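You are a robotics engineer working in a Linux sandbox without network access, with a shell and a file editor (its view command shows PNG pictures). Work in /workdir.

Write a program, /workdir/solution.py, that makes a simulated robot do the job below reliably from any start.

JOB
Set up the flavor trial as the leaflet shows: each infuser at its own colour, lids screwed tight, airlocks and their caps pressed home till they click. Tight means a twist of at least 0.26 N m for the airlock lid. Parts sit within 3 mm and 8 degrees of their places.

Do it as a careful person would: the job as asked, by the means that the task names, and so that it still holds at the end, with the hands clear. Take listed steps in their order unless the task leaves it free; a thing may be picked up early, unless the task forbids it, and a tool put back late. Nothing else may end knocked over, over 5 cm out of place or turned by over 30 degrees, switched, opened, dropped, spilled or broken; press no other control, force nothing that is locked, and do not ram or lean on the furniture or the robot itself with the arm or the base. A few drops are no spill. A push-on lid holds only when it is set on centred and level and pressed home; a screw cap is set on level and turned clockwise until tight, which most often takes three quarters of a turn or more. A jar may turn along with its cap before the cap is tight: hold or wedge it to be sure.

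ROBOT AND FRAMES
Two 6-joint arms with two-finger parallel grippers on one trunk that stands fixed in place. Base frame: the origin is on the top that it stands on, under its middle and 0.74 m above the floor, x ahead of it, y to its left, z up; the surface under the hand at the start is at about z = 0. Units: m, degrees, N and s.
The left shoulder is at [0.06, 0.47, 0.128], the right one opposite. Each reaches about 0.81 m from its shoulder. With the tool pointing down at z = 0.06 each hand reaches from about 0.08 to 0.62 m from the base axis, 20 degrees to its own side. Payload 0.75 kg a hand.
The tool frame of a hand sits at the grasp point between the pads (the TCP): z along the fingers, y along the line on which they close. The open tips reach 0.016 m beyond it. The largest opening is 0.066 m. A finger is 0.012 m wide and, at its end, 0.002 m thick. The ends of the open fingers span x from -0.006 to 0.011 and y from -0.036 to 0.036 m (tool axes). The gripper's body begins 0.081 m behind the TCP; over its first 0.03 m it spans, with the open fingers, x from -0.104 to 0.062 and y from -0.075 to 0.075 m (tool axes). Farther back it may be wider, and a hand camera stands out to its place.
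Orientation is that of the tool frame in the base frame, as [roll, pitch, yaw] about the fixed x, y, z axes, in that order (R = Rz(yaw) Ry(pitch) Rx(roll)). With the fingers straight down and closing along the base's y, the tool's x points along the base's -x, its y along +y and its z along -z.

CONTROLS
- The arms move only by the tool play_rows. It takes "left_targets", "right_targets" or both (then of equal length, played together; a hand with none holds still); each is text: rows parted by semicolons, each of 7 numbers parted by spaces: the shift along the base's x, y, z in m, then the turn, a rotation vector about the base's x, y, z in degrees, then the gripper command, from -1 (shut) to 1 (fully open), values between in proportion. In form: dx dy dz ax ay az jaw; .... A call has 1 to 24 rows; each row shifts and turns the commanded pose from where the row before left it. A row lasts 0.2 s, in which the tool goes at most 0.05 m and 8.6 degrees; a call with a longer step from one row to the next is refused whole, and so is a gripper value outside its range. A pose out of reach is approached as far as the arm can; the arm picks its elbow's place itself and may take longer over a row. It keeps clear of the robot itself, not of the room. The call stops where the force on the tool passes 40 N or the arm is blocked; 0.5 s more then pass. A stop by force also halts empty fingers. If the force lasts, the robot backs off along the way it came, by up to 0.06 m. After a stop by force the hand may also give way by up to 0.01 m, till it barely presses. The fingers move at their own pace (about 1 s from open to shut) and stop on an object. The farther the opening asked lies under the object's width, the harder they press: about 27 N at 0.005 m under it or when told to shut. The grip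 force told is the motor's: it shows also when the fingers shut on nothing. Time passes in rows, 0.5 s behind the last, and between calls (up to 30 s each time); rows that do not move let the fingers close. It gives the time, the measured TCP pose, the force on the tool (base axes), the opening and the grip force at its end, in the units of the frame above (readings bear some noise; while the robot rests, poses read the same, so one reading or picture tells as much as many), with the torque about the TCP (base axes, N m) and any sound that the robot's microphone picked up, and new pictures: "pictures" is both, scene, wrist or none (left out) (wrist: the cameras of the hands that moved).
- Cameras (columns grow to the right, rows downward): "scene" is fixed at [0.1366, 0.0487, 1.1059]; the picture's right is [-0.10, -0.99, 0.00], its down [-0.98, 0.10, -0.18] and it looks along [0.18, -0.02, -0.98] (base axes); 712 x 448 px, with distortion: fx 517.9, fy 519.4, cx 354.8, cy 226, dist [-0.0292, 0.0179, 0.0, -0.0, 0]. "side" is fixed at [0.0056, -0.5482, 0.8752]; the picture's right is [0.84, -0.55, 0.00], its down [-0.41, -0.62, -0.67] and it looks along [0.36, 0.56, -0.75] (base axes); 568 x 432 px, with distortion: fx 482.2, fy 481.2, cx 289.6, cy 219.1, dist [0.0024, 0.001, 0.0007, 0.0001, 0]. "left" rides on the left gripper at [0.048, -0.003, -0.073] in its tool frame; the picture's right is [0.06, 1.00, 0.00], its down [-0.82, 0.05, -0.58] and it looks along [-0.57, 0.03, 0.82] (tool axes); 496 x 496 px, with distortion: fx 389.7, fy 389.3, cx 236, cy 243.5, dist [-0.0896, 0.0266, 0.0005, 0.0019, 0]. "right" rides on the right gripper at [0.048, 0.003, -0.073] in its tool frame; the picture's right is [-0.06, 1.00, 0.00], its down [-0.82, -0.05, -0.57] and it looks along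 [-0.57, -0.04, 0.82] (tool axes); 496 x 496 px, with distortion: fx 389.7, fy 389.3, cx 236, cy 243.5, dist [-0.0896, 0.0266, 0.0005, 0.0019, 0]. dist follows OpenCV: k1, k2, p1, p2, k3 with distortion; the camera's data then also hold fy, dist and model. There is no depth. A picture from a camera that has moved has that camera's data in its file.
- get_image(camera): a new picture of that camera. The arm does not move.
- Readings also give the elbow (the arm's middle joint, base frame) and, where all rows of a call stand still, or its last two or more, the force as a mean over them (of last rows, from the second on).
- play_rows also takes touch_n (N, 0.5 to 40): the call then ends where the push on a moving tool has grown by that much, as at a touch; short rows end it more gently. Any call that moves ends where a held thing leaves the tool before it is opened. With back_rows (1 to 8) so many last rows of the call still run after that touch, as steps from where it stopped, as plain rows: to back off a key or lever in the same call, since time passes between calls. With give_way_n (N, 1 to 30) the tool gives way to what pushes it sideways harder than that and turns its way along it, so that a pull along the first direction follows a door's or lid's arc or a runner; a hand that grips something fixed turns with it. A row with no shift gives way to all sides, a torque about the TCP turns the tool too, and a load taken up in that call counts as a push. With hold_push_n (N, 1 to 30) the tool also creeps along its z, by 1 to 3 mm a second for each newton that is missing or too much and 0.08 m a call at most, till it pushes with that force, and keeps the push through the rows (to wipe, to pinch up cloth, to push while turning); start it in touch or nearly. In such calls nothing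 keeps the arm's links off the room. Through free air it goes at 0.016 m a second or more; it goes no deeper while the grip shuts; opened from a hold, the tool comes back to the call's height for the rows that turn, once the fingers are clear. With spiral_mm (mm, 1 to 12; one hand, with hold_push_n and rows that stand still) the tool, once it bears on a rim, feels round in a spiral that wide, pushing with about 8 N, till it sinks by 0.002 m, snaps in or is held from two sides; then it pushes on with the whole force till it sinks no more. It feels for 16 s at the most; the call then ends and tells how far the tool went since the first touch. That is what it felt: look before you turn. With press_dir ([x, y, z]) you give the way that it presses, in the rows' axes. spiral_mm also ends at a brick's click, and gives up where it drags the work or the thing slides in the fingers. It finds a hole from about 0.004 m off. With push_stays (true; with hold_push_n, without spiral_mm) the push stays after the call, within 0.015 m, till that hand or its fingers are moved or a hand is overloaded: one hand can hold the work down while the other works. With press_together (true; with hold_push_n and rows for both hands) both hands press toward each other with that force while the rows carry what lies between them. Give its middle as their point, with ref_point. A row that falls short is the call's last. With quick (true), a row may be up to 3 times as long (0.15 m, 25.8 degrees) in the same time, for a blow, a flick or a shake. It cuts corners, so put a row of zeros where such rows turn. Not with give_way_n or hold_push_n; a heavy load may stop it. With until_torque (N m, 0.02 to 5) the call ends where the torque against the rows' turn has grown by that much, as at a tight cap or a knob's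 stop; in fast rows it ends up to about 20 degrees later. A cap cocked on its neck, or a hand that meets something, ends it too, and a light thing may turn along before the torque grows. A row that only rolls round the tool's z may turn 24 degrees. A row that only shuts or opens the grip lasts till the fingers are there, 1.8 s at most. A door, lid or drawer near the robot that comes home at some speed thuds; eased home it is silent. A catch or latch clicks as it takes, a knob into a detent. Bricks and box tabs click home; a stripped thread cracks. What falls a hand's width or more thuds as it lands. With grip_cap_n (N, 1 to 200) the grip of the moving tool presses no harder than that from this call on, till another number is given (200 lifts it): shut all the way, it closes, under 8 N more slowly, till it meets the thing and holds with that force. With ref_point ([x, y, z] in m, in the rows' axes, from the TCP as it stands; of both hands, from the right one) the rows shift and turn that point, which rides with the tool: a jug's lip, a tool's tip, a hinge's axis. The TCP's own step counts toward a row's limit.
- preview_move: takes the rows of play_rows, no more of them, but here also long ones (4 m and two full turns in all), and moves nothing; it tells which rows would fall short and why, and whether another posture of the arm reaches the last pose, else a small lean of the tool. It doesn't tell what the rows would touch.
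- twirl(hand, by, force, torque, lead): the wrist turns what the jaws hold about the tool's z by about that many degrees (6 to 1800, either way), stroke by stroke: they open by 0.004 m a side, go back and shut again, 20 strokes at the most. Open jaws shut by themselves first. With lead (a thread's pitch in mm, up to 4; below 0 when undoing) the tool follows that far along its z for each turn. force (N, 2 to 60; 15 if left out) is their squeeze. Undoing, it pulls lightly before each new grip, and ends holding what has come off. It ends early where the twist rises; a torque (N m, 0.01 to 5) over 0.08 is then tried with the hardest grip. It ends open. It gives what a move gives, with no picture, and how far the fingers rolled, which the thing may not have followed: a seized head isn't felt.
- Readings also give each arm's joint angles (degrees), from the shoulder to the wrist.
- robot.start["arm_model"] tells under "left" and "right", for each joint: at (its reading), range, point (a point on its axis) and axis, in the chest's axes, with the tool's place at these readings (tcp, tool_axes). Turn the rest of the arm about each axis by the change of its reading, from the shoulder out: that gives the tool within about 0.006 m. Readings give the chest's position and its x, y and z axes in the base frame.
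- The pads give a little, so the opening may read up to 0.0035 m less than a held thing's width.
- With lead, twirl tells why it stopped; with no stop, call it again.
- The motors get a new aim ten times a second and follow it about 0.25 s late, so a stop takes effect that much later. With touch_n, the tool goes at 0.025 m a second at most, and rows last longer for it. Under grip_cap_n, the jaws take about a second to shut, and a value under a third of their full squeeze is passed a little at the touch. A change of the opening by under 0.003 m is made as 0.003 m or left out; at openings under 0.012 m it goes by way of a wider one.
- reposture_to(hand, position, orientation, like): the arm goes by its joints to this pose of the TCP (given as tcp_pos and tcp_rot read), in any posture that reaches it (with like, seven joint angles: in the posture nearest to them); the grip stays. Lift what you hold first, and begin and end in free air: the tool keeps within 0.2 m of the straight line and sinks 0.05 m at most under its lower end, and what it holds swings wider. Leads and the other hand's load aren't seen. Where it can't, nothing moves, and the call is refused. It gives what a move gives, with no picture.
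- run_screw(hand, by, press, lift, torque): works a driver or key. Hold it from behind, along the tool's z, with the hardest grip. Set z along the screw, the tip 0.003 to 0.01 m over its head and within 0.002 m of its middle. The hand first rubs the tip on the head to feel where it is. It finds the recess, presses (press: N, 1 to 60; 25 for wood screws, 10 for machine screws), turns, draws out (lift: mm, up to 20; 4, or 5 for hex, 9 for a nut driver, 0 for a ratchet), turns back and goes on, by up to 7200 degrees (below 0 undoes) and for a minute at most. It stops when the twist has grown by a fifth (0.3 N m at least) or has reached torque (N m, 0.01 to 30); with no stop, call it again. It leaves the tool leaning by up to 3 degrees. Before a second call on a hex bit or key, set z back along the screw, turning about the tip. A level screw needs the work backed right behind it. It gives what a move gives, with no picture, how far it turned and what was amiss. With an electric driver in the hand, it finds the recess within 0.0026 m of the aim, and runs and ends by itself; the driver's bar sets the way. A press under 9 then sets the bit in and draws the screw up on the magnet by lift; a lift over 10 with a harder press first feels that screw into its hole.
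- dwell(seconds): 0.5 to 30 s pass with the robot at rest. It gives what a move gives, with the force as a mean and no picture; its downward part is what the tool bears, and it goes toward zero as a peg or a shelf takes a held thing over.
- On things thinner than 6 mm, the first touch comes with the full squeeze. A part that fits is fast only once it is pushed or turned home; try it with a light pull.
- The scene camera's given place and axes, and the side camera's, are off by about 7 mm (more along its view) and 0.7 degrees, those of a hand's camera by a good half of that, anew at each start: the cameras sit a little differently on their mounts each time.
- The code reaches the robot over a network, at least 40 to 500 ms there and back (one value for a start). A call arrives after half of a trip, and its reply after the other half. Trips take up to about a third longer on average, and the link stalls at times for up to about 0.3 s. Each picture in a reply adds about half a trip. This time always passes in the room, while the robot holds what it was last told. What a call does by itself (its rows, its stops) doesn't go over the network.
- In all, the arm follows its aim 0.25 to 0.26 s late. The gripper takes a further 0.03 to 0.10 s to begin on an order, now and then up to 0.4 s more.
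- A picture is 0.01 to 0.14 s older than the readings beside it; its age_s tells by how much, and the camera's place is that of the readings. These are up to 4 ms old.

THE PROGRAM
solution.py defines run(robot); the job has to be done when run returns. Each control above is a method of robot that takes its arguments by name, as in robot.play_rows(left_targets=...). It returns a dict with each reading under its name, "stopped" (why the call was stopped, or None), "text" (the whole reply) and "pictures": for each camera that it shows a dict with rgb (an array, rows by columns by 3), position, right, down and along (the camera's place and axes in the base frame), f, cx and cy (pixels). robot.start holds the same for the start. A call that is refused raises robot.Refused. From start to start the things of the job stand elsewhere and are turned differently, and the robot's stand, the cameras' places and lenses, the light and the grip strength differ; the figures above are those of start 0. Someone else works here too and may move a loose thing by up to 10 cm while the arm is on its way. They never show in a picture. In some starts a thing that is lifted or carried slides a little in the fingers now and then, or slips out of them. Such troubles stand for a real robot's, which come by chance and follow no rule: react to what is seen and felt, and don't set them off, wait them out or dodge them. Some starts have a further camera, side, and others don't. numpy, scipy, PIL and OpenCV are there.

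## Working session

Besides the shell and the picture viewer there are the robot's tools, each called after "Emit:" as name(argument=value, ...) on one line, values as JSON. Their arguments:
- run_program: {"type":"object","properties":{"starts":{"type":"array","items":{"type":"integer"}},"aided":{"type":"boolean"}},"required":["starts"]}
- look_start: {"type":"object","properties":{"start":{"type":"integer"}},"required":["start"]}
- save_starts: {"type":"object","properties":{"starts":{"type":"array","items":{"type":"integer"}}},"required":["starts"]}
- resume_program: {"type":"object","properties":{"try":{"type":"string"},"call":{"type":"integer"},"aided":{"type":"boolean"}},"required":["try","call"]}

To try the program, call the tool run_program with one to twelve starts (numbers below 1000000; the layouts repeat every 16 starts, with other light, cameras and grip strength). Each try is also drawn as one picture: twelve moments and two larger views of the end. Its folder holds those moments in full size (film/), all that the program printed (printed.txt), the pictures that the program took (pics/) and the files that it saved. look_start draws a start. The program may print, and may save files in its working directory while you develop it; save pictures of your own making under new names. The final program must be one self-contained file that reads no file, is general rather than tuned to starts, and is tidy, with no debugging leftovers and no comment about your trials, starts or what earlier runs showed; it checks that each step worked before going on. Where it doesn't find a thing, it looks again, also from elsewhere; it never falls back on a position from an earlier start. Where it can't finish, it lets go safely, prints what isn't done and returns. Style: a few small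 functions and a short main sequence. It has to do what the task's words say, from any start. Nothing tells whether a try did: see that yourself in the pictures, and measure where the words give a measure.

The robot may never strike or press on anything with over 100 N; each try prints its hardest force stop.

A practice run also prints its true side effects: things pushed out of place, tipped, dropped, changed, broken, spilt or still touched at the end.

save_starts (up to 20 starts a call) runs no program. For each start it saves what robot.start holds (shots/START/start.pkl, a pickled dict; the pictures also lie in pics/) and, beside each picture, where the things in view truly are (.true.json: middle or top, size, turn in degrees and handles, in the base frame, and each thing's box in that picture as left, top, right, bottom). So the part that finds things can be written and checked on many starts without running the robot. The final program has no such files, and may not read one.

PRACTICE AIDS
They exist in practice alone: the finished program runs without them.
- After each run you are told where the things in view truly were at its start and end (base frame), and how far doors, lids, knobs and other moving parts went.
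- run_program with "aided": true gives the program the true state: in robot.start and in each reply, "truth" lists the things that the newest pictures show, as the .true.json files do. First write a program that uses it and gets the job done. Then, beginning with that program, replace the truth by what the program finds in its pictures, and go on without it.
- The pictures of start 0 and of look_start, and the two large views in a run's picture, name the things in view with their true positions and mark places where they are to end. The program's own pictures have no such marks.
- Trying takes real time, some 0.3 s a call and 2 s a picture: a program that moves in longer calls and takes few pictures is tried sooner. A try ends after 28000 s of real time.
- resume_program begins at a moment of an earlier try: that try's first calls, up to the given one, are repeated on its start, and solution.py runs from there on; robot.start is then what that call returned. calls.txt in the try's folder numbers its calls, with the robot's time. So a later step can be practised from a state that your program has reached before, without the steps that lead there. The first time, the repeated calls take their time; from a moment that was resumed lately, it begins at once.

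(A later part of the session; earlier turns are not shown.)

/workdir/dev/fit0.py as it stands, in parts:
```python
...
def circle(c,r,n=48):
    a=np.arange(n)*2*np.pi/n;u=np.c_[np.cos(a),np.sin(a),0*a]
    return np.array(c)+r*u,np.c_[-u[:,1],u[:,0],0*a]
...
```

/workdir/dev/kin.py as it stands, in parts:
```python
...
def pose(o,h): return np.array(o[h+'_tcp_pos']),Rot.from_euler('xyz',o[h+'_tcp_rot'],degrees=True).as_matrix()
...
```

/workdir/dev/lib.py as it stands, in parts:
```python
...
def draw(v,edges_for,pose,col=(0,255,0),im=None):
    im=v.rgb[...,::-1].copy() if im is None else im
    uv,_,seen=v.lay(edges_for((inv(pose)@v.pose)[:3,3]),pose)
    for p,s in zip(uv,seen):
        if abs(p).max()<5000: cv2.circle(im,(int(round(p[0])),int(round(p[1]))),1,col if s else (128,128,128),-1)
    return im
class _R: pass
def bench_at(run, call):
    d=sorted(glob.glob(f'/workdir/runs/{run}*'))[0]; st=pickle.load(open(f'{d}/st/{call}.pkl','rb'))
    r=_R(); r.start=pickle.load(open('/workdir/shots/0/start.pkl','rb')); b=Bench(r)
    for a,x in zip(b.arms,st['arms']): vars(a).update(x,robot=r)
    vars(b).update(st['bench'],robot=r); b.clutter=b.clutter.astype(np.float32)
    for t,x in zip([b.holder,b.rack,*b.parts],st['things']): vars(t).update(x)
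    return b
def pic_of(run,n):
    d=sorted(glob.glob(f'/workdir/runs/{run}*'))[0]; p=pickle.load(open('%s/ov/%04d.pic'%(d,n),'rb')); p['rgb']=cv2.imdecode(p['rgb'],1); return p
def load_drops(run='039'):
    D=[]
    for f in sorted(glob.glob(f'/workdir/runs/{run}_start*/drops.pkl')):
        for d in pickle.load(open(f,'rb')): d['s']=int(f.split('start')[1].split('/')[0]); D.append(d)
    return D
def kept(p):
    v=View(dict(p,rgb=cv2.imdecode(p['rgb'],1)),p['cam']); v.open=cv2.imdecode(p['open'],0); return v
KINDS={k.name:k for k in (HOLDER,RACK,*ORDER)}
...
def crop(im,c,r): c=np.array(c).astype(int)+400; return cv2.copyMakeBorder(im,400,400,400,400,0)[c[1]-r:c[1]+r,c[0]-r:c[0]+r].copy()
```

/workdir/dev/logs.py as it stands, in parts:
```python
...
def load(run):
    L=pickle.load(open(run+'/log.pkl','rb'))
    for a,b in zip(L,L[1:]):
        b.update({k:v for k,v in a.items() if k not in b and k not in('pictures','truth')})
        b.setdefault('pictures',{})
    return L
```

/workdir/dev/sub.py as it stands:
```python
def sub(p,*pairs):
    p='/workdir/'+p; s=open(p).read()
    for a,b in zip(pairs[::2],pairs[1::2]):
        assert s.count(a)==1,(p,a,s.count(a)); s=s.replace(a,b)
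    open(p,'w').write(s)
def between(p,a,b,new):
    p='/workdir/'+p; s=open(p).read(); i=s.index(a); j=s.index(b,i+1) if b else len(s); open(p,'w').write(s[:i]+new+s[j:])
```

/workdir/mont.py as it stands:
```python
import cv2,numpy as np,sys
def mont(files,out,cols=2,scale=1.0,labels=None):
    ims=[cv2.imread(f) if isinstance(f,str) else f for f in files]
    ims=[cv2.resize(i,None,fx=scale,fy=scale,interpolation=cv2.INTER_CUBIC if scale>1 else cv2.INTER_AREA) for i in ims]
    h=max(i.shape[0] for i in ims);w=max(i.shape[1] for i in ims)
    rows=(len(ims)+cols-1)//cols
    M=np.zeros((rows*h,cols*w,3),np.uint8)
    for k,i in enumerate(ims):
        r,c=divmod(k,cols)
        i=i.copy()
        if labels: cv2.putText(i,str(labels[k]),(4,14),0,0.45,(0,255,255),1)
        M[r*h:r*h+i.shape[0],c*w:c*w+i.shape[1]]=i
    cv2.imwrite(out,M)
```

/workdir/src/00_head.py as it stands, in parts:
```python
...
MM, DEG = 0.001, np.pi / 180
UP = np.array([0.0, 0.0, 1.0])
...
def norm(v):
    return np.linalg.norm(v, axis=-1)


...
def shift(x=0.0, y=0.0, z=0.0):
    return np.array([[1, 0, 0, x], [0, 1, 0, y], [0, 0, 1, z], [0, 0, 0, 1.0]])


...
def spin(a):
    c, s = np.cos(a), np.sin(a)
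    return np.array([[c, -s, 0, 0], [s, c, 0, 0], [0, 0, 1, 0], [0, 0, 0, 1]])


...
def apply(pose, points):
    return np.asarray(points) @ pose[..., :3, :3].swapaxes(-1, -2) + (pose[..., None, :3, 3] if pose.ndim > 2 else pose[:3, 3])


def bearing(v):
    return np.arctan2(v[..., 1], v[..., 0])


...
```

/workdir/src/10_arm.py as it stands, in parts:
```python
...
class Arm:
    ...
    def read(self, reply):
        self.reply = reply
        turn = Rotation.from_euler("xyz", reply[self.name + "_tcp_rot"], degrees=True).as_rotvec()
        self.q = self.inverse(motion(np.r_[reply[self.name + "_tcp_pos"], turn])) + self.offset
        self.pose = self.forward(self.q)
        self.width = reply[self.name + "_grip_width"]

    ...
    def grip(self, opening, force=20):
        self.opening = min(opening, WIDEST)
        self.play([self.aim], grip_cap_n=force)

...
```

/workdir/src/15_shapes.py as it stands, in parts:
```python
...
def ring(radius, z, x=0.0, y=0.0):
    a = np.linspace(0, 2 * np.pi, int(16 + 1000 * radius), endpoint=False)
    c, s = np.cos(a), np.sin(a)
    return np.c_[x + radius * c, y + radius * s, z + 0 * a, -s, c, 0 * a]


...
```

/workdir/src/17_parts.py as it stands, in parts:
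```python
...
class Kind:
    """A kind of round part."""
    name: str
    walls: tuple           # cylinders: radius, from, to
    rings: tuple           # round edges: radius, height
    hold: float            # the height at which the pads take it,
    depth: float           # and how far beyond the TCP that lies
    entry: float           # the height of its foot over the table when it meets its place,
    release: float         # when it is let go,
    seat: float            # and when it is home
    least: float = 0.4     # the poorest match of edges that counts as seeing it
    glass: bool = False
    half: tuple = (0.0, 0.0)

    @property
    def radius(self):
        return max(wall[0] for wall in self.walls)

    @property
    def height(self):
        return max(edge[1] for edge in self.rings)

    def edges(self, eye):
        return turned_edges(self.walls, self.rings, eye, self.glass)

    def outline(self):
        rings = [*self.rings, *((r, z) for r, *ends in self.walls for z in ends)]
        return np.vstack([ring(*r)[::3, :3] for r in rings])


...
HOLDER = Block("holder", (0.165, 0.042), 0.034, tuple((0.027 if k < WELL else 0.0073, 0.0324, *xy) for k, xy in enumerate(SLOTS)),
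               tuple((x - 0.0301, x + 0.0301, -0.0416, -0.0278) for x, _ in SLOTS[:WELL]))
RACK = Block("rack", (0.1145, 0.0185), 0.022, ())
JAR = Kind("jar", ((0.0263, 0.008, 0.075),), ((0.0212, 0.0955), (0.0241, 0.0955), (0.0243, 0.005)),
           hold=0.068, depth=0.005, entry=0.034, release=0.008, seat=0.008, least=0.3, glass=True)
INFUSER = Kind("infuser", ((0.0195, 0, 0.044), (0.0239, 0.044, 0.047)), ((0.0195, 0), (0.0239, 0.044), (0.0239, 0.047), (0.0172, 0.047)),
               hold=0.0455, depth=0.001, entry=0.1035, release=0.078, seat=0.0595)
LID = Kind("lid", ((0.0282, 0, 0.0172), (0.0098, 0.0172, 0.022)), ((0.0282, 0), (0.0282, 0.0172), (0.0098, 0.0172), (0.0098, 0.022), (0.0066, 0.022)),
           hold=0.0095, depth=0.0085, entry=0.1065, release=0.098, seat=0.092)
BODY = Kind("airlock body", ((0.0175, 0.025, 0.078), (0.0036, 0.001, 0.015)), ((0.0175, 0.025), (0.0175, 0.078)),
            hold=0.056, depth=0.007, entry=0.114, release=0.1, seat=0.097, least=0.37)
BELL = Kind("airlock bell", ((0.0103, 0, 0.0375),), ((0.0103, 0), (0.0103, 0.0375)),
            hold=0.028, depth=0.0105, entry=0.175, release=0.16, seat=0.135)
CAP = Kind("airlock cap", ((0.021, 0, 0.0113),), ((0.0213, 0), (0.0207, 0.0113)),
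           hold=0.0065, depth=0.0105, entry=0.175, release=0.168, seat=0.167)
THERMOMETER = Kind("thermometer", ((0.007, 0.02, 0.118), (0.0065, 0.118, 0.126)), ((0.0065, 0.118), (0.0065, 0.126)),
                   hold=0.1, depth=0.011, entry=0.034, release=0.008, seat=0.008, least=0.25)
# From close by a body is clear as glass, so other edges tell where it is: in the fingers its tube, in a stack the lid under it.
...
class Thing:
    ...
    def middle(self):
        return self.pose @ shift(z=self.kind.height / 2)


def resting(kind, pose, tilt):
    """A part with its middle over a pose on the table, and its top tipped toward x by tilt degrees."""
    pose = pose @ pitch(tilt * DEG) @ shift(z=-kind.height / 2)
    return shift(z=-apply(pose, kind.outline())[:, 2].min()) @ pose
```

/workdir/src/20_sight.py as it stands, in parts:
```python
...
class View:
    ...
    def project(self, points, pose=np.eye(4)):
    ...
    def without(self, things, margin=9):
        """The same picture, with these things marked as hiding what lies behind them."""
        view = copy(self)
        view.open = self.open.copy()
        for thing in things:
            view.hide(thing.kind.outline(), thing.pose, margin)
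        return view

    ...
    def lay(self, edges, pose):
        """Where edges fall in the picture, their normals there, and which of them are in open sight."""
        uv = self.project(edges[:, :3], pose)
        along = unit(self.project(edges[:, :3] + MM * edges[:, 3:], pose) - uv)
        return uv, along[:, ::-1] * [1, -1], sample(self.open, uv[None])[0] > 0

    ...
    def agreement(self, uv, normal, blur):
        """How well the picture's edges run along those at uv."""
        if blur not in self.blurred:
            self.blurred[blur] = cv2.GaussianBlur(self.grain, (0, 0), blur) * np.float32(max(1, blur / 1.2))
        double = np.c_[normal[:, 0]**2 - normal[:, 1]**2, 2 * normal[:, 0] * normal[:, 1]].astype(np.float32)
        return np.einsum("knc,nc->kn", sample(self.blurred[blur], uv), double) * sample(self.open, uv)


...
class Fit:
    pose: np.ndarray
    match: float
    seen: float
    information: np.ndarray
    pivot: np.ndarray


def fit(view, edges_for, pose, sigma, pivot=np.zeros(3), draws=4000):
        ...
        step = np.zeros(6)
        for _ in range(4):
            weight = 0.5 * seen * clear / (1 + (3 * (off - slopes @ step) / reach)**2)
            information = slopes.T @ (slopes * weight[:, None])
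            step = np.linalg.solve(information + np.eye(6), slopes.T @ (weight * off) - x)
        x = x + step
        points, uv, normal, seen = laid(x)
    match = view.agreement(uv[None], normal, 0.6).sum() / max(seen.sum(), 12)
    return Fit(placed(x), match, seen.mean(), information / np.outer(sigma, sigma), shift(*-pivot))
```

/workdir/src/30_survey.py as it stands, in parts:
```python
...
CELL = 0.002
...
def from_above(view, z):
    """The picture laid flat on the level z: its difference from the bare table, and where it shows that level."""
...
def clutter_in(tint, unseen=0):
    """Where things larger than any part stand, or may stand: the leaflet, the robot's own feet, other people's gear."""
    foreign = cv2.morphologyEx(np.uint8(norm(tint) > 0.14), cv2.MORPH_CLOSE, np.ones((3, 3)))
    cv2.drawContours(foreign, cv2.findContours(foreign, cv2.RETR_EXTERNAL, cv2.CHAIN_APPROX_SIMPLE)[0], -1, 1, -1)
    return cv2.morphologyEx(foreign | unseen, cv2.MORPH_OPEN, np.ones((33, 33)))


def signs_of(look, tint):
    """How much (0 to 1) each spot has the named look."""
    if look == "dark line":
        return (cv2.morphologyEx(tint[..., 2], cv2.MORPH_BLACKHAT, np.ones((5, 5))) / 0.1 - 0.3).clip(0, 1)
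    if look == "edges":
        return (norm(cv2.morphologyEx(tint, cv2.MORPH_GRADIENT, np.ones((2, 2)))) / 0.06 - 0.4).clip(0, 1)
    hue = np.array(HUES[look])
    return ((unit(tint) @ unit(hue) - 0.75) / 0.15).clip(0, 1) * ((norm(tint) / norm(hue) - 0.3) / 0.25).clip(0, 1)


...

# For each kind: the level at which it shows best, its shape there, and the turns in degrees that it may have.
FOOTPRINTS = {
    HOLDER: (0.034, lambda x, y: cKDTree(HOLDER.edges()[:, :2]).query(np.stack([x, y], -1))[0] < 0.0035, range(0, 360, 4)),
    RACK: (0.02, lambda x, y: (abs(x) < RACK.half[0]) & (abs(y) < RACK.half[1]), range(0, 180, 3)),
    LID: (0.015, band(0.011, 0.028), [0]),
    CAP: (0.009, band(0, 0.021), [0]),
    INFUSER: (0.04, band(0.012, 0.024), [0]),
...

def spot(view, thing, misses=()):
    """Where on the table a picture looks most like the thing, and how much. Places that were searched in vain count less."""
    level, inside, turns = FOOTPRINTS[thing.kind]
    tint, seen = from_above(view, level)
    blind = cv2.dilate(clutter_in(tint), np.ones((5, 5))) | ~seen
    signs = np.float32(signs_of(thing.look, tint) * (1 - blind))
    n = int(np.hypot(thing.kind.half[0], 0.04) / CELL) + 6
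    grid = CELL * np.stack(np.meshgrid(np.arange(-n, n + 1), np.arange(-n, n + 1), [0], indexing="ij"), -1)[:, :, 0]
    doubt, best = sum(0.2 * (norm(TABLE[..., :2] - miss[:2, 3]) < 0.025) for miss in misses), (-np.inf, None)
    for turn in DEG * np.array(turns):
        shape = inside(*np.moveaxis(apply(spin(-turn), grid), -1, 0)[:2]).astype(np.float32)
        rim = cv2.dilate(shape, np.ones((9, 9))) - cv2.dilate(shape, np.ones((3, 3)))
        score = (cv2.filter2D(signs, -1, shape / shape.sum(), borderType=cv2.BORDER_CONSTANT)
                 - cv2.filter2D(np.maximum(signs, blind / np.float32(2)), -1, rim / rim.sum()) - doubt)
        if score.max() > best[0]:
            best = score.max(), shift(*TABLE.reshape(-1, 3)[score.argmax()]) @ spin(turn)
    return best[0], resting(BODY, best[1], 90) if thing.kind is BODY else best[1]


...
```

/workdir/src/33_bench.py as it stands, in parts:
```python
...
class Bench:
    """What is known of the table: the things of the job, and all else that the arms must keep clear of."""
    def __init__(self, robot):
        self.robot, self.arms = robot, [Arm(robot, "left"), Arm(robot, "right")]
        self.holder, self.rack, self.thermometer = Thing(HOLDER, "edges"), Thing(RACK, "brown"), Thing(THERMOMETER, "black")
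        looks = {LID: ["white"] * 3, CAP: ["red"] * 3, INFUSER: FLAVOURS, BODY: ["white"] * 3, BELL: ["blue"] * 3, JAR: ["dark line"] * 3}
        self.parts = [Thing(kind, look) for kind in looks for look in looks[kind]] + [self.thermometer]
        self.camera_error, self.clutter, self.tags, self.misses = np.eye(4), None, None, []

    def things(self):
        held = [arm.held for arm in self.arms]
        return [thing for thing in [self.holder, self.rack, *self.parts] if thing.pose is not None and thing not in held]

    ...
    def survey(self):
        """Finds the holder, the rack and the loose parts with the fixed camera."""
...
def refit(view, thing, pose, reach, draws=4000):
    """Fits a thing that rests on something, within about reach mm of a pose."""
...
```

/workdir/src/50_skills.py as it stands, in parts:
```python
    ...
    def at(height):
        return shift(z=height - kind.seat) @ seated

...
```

```bash
cd /workdir
cat > dev/t35.py <<'EOF'
exec(open('/workdir/dev/lib.py').read())
D=load_drops()
for i,R in ((4,np.arange(22,29,.5)),(27,np.arange(22,29,.5)),(12,np.arange(16,22,.5)),(2,np.arange(7,11.5,.3)),(11,np.arange(7,11.5,.3)),(30,np.arange(7,11.5,.3))):
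    d=D[i]; k=KINDS[d['kind']]; v=kept(d['close']); at=shift(*d['truth']['centre'][:2])
    F=[refit(v,Thing(k,''),resting(k,at@spin(a*DEG),90 if k is BELL else 180),8) for a in (range(0,360,30) if k is BELL else [0])]
    F=[f for f in F if k is not BELL or (inv(f.pose)@v.pose)[2,3]<0]; f=max(F,key=lambda f:f.match)
    out=[]
    for r in R: uv,n,seen=v.lay(ring(r*MM,0),f.pose); out.append('%.1f:%.0f'%(r,100*v.agreement(uv[None],n,.6).mean()))
    print(i,k.name,'%.2f'%f.match,d['truth']['yaw'],int(bearing(f.pose[:3,2])/DEG),*out)
EOF
python3 dev/t35.py
```

```text
4 lid 0.59 -77.0 -90 22.0:37 22.5:38 23.0:36 23.5:34 24.0:33 24.5:37 25.0:46 25.5:55 26.0:54 26.5:45 27.0:45 27.5:56 28.0:68 28.5:68
27 lid 0.69 -21.0 47 22.0:34 22.5:36 23.0:39 23.5:45 24.0:53 24.5:59 25.0:59 25.5:51 26.0:35 26.5:25 27.0:37 27.5:63 28.0:81 28.5:83
12 airlock cap 0.71 -114.0 -99 16.0:23 16.5:32 17.0:43 17.5:51 18.0:50 18.5:39 19.0:27 19.5:32 20.0:48 20.5:64 21.0:74 21.5:73
2 airlock bell 0.79 125.0 38 7.0:21 7.3:25 7.6:30 7.9:36 8.2:43 8.5:50 8.8:57 9.1:64 9.4:69 9.7:73 10.0:74 10.3:73 10.6:70 10.9:65 11.2:60
11 airlock bell 0.75 -7.0 82 7.0:27 7.3:32 7.6:38 7.9:44 8.2:51 8.5:58 8.8:64 9.1:68 9.4:71 9.7:72 10.0:71 10.3:68 10.6:63 10.9:57 11.2:50
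30 airlock bell 0.78 140.0 49 7.0:38 7.3:43 7.6:49 7.9:54 8.2:60 8.5:65 8.8:70 9.1:73 9.4:76 9.7:76 10.0:75 10.3:72 10.6:69 10.9:65 11.2:60
```

```bash
cd /workdir && cat > /tmp/p4.py <<'EOF'
exec(open('/workdir/dev/sub.py').read())
sub('src/17_parts.py',
'''    least: float = 0.4     # the poorest''','''    tilts: tuple           # the ways in which it may come to rest: degrees from upright
    least: float = 0.4     # the poorest''',
'seat=0.008, least=0.3, glass=True)','seat=0.008, tilts=(0, 90), least=0.3, glass=True)',
'seat=0.0595)','seat=0.0595, tilts=(0, 86, 180))',
'''((0.0282, 0), (0.0282, 0.0172), (0.0098, 0.0172), (0.0098, 0.022), (0.0066, 0.022)),
           hold''','''
           ((0.0282, 0), (0.0249, 0), (0.0282, 0.0172), (0.0098, 0.0172), (0.0098, 0.022), (0.0066, 0.022)),
           hold''','0.0172, 0.022)), \n','0.0172, 0.022)),\n',
'seat=0.092)','seat=0.092, tilts=(0, 90, 180))',
'seat=0.097, least=0.37)','seat=0.097, tilts=(90, 55, 120, 180), least=0.37)',
'entry=0.175, release=0.16, seat=0.135)','entry=0.175, release=0.16, seat=0.135, tilts=(0, 90))',
'((0.0213, 0), (0.0207, 0.0113))','((0.0213, 0), (0.0177, 0), (0.0207, 0.0113))',
'seat=0.167)','seat=0.167, tilts=(0, 90, 180))',
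'((0.007, 0.02, 0.118), (0.0065, 0.118, 0.126)), ((0.0065, 0.118), (0.0065, 0.126)),','((0.0052, 0, 0.024), (0.007, 0.024, 0.118), (0.0065, 0.118, 0.126)), ((0.0065, 0.118), (0.0065, 0.126)),',
'seat=0.008, least=0.25)','seat=0.008, tilts=(90,), least=0.25)')
sub('src/20_sight.py','''    seen: float
''','''    seen: float
    points: int
''','seen.mean(), information','seen.mean(), seen.sum(), information')
sub('src/30_survey.py','''    if look == "edges":''','''    if look == "glass":
        return (norm(tint) / 0.05 - 0.5).clip(0, 1)
    if look == "edges":''')
between('src/30_survey.py','def spot(','    n = int(','''def spot(view, thing, fallen=False, before=None, misses=()):
    """Where on the table a picture looks most like the thing, and how much.

    What an earlier picture (before) showed too is left out, and places that were searched in vain count less.
    """
    kind = thing.kind
    level, inside, turns = (kind.radius, oblong(kind.height / 2, kind.radius), range(0, 180, 6)) if fallen else FOOTPRINTS[kind]
    tint, seen = from_above(view, level)
    blind = cv2.dilate(clutter_in(tint), np.ones((5, 5))) | ~seen
    if before:
        tint -= from_above(before, level)[0] * seen[..., None]
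    signs = np.float32(signs_of("glass" if fallen and kind.glass else thing.look, tint) * (1 - blind))
''')
sub('src/30_survey.py','n = int(np.hypot(thing.kind.half[0], 0.04) / CELL) + 6','n = int(np.hypot(max(kind.half[0], kind.height / 2), 0.04) / CELL) + 6',
'resting(BODY, best[1], 90) if thing.kind is BODY else best[1]','resting(kind, best[1], 90) if fallen or kind is BODY else best[1]',
'''# For each kind: the level''','''def oblong(half_length, half_width):
    return lambda x, y: (abs(x) < half_length) & (abs(y) < half_width)


# For each kind: the level''','lambda x, y: (abs(x) < RACK.half[0]) & (abs(y) < RACK.half[1])','oblong(*RACK.half)')
sub('src/33_bench.py','Thing(THERMOMETER, "black")','Thing(THERMOMETER, "white")')
EOF
python3 /tmp/p4.py; cat > dev/t36.py <<'EOF'
exec(open('/workdir/dev/lib.py').read()); import time
D=load_drops(); B={}
for i,d in enumerate(D):
    k=KINDS[d['kind']]; t=d['truth']; c=np.array(t['centre'])
    if k is THERMOMETER and t['tilt']<10: continue
    if d['s'] not in B:
        r=_R(); r.start=pickle.load(open('/workdir/shots/0/start.pkl','rb')); b=Bench(r); v0=kept(d['first']); b.overview=lambda:v0; b.survey()
        b.thermometer.pose=min((shift(*apply(b.rack.pose,[x,0,.003])) for x in(-.0895,.0895)),key=lambda p:p[1,3])
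        B[d['s']]=v0.without(b.things(),9)
    known=[Thing(KINDS[a],l,p) for a,l,p in d['known']]
    part=Thing(k,'white' if k is THERMOMETER else d['look']); v=kept(d['ov']).without(known,3); out=[]
    for fallen in (False,True):
        if fallen or k in FOOTPRINTS:
            sc,p=spot(v,part,fallen,B[d['s']]); part.pose=p; out.append('%.2f e%3.0f'%(sc,1000*norm(part.middle()[:2,3]-c[:2])))
    t0=time.time(); v=kept(d['close']).without([x for x in known if x.kind not in(HOLDER,RACK)],1); at=shift(*c[:2]+[.005,-.004])
    F=[(tilt,a,refit(v,part,resting(k,at@spin(a*DEG),tilt),7,2000)) for tilt in k.tilts for a in range(0,360,30 if tilt%180 else 360)]
    ev=lambda f:(f.match-.3)*f.points
    F.sort(key=lambda x:-ev(x[2])); f=F[0][2]
    other=[x for x in F if x[2].pose[:3,2]@f.pose[:3,2]<.7][0]
    derr=(bearing(-f.pose[:3,2])/DEG-t['yaw']-90+180)%360-180
    print(i,d['s'],k.name[-7:],t['tilt'],'|',*out,'| best',F[0][0],'%.2f ev %.0f'%(f.match,ev(f)),'dir %.0f'%derr if F[0][0]%180 else '','e%.0f'%(1000*norm(apply(f.pose,UP*k.height/2)-c)),'| next',other[0],'%.2f ev %.0f'%(other[2].match,ev(other[2])),'t%.1f'%(time.time()-t0))
EOF
python3 dev/t36.py
```

```text
0 32 jar 0 | 0.77 e  2 0.50 e 19 | best 0 0.45 ev 21  e4 | next 90 0.25 ev -7 t0.5
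1 32 infuser 0 | 0.62 e  5 0.56 e 11 | best 0 0.69 ev 47  e3 | next 180 0.45 ev 14 t0.5
2 32 ck bell 89 | 0.70 e 14 0.98 e  3 | best 90 0.79 ev 31 dir 4 e4 | next 90 0.79 ev 31 t0.3
3 32 ock cap 0 | 0.97 e  4 0.56 e  8 | best 0 0.72 ev 26  e2 | next 180 0.54 ev 21 t0.4
4 32 lid 137 | 0.86 e  7 0.57 e 13 | best 180 0.56 ev 29  e25 | next 0 0.37 ev 10 t0.6
6 32 jar 0 | 0.19 e 77 0.66 e 60 | best 90 0.25 ev -7 dir -9 e27 | next 90 0.14 ev -23 t0.5
7 32 infuser 0 | 0.50 e 95 0.64 e 95 | best 86 0.02 ev -26 dir -22 e12 | next 86 0.05 ev -26 t0.5
8 32 ck bell 0 | 0.78 e158 0.99 e152 | best 90 0.24 ev -4 dir -161 e16 | next 90 0.24 ev -4 t0.3
9 32 lid 0 | 0.97 e 30 0.70 e197 | best 0 0.72 ev 59  e28 | next 180 0.48 ev 20 t0.5
10 35 jar 90 | 0.13 e 82 0.35 e 10 | best 90 0.37 ev 7 dir -180 e4 | next 90 0.27 ev -3 t0.5
11 35 ck bell 89 | 0.77 e  7 0.96 e  1 | best 90 0.75 ev 28 dir -0 e2 | next 90 0.74 ev 28 t0.3
12 35 ock cap 180 | 0.98 e  2 0.57 e 14 | best 180 0.63 ev 30  e7 | next 0 0.66 ev 22 t0.4
13 35 lid 0 | 0.83 e  4 0.59 e 11 | best 0 0.75 ev 57  e3 | next 180 0.47 ev 17 t0.6
14 35 mometer 90 | 0.83 e  1 | best 90 0.56 ev 39 dir -0 e2 | next 90 0.49 ev 26 t0.5
15 36 jar 0 | 0.67 e  1 0.52 e 12 | best 0 0.46 ev 24  e3 | next 90 0.28 ev -4 t0.6
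16 36 infuser 0 | 0.64 e  2 0.61 e  7 | best 0 0.74 ev 56  e6 | next 180 0.48 ev 19 t0.5
17 36 ck bell 0 | 0.94 e  4 0.54 e  4 | best 0 0.81 ev 32  e2 | next 90 0.34 ev 3 t0.3
18 36 ock cap 0 | 1.00 e  4 0.56 e  9 | best 0 0.73 ev 26  e0 | next 180 0.55 ev 22 t0.5
19 36 mometer 90 | 0.57 e 34 | best 90 0.55 ev 38 dir -179 e2 | next 90 0.49 ev 27 t0.6
20 36 jar 90 | 0.10 e 32 0.53 e322 | best 90 0.50 ev 31 dir -180 e4 | next 90 0.43 ev 19 t0.7
21 36 ck bell 0 | 0.98 e  5 0.62 e  5 | best 0 0.75 ev 28  e4 | next 90 0.35 ev 3 t0.4
22 36 lid 0 | 0.97 e  4 0.60 e198 | best 0 0.74 ev 62  e3 | next 180 0.45 ev 17 t0.7
23 38 jar 90 | 0.08 e118 0.47 e 10 | best 90 0.43 ev 20 dir 0 e4 | next 90 0.34 ev 5 t0.6
24 38 infuser 0 | 0.56 e 16 0.60 e 26 | best 0 0.73 ev 53  e5 | next 180 0.49 ev 21 t0.5
25 38 ck bell 0 | 0.79 e 12 0.87 e 14 | best 0 0.72 ev 26  e3 | next 90 0.33 ev 2 t0.3
26 38 ock cap 0 | 0.97 e  5 0.56 e 11 | best 0 0.70 ev 25  e3 | next 180 0.49 ev 17 t0.4
27 38 lid 180 | 0.86 e  6 0.57 e 19 | best 180 0.66 ev 42  e4 | next 0 0.34 ev 5 t0.6
28 38 jar 0 | 0.80 e 11 0.57 e 13 | best 0 0.60 ev 45  e3 | next 90 0.28 ev -4 t0.5
29 38 infuser 86 | 0.23 e 30 0.39 e 29 | best 86 0.56 ev 21 dir 171 e3 | next 86 0.37 ev 8 t0.5
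30 38 ck bell 89 | 0.67 e 12 0.94 e  5 | best 90 0.78 ev 30 dir 180 e3 | next 90 0.78 ev 30 t0.3
31 38 lid 0 | 0.97 e  6 0.59 e 19 | best 0 0.75 ev 62  e3 | next 180 0.51 ev 25 t0.5
```

```bash
cd /workdir && cat > dev/t37.py <<'EOF'
exec(open('/workdir/dev/lib.py').read())
D=load_drops(); ims=[];L=[]
for i in map(int,sys.argv[1].split(',')):
    d=D[i]; k=KINDS[d['kind']]; c=np.array(d['truth']['centre']); v=kept(d['close']); at=shift(*c[:2]+[.005,-.004]); part=Thing(k,'')
    f=max((refit(v,part,resting(k,at@spin(a*DEG),tilt),7,2000) for tilt in k.tilts for a in range(0,360,30 if tilt%180 else 360)),key=lambda f:(f.match-k.least)*f.points)
    im=draw(v,k.edges,f.pose); cv2.circle(im,tuple(v.project(np.array([[0,0,k.height]]),f.pose)[0].astype(int)),4,(0,0,255),-1)
    ims.append(crop(im,v.project(c[None])[0],125)[::-1,::-1].copy()); L.append('%d %s'%(i,k.name))
mont(ims,'v/a.png',cols=4,scale=1.4,labels=L)
EOF
python3 dev/t37.py 6,7,10,20,23,29,14,19; grep -v "fit\|reach_in" runs/039_start32/dev.txt | sed -n '14,32p' | cut -c1-150
```

```text
[165] pick_up lid right slot None tilt 0 head -40 open 66 cost 7.6 turn None at [ 336. -192.   11.]
[175] pick_up -> lid right slot None tilt 0 head -40 open 66 cost 7.1 turn None at [ 339.6 -193.8   13.2] F [ 0.5 -0.9  5.4] Mz 0.10 w 55.6 g 18 grasp
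[182] DROP lid up h 90 went 59 tilt 137 z 24
[189] pick_up thermometer right slot 3 tilt -12 head -150 open 30 cost 2.5 turn 20 at [454.7 -48.8  66.7]
[200] pick_up -> thermometer right slot 3 tilt -12 head -150 open 30 cost 1.2 turn 210 at [455.6 -48.7  69.3] F [0.3 0.  2.5] Mz 0.09 w 12.8 g 18 gras
[209] DROP thermometer up h 130 went 339 tilt 0 z 67
[217] pick_up jar left slot None tilt 0 head 40 open 66 cost 7.5 turn None at [490.  406.   47.8]
[227] pick_up -> jar left slot None tilt 0 head 40 open 66 cost 7.1 turn None at [485.7 410.   49.3] F [-0.9  1.   4.3] Mz -0.07 w 51.8 g 18 grasp off
[233] DROP jar up h 34 went 6 tilt 0 z 48
[239] pick_up infuser left slot None tilt 0 head -10 open 64 cost 7.8 turn None at [282.  448.   23.5]
[248] pick_up -> infuser left slot None tilt 0 head -10 open 64 cost 7.2 turn None at [274.8 446.2  25. ] F [2.9 1.  1.9] Mz -0.08 w 42.4 g 18 grasp o
[250]    HEARD ['heard: thud']
[254] DROP infuser up h 120 went 5 tilt 0 z 24
[260] pick_up airlock bell right slot None tilt 0 head -50 open 37 cost 7.6 turn None at [ 94.  -82.   18.8]
[270] pick_up -> airlock bell right slot None tilt -0 head -50 open 37 cost 7.2 turn None at [ 94.  -87.9  18.5] F [-0.6 -0.8  4. ] Mz -0.13 w 19.8 g 
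[272]    HEARD ['heard: thud']
[277] DROP airlock bell up h 111 went 7 tilt 0 z 19
[285] pick_up lid right slot None tilt 0 head -50 open 66 cost 7.6 turn None at [ 232. -246.   11.]
[294] pick_up -> lid right slot None tilt 0 head -50 open 66 cost 7.1 turn None at [ 235.4 -250.4   12.5] F [-1.   0.1  3.3] Mz -0.12 w 54.8 g 18 gras
```

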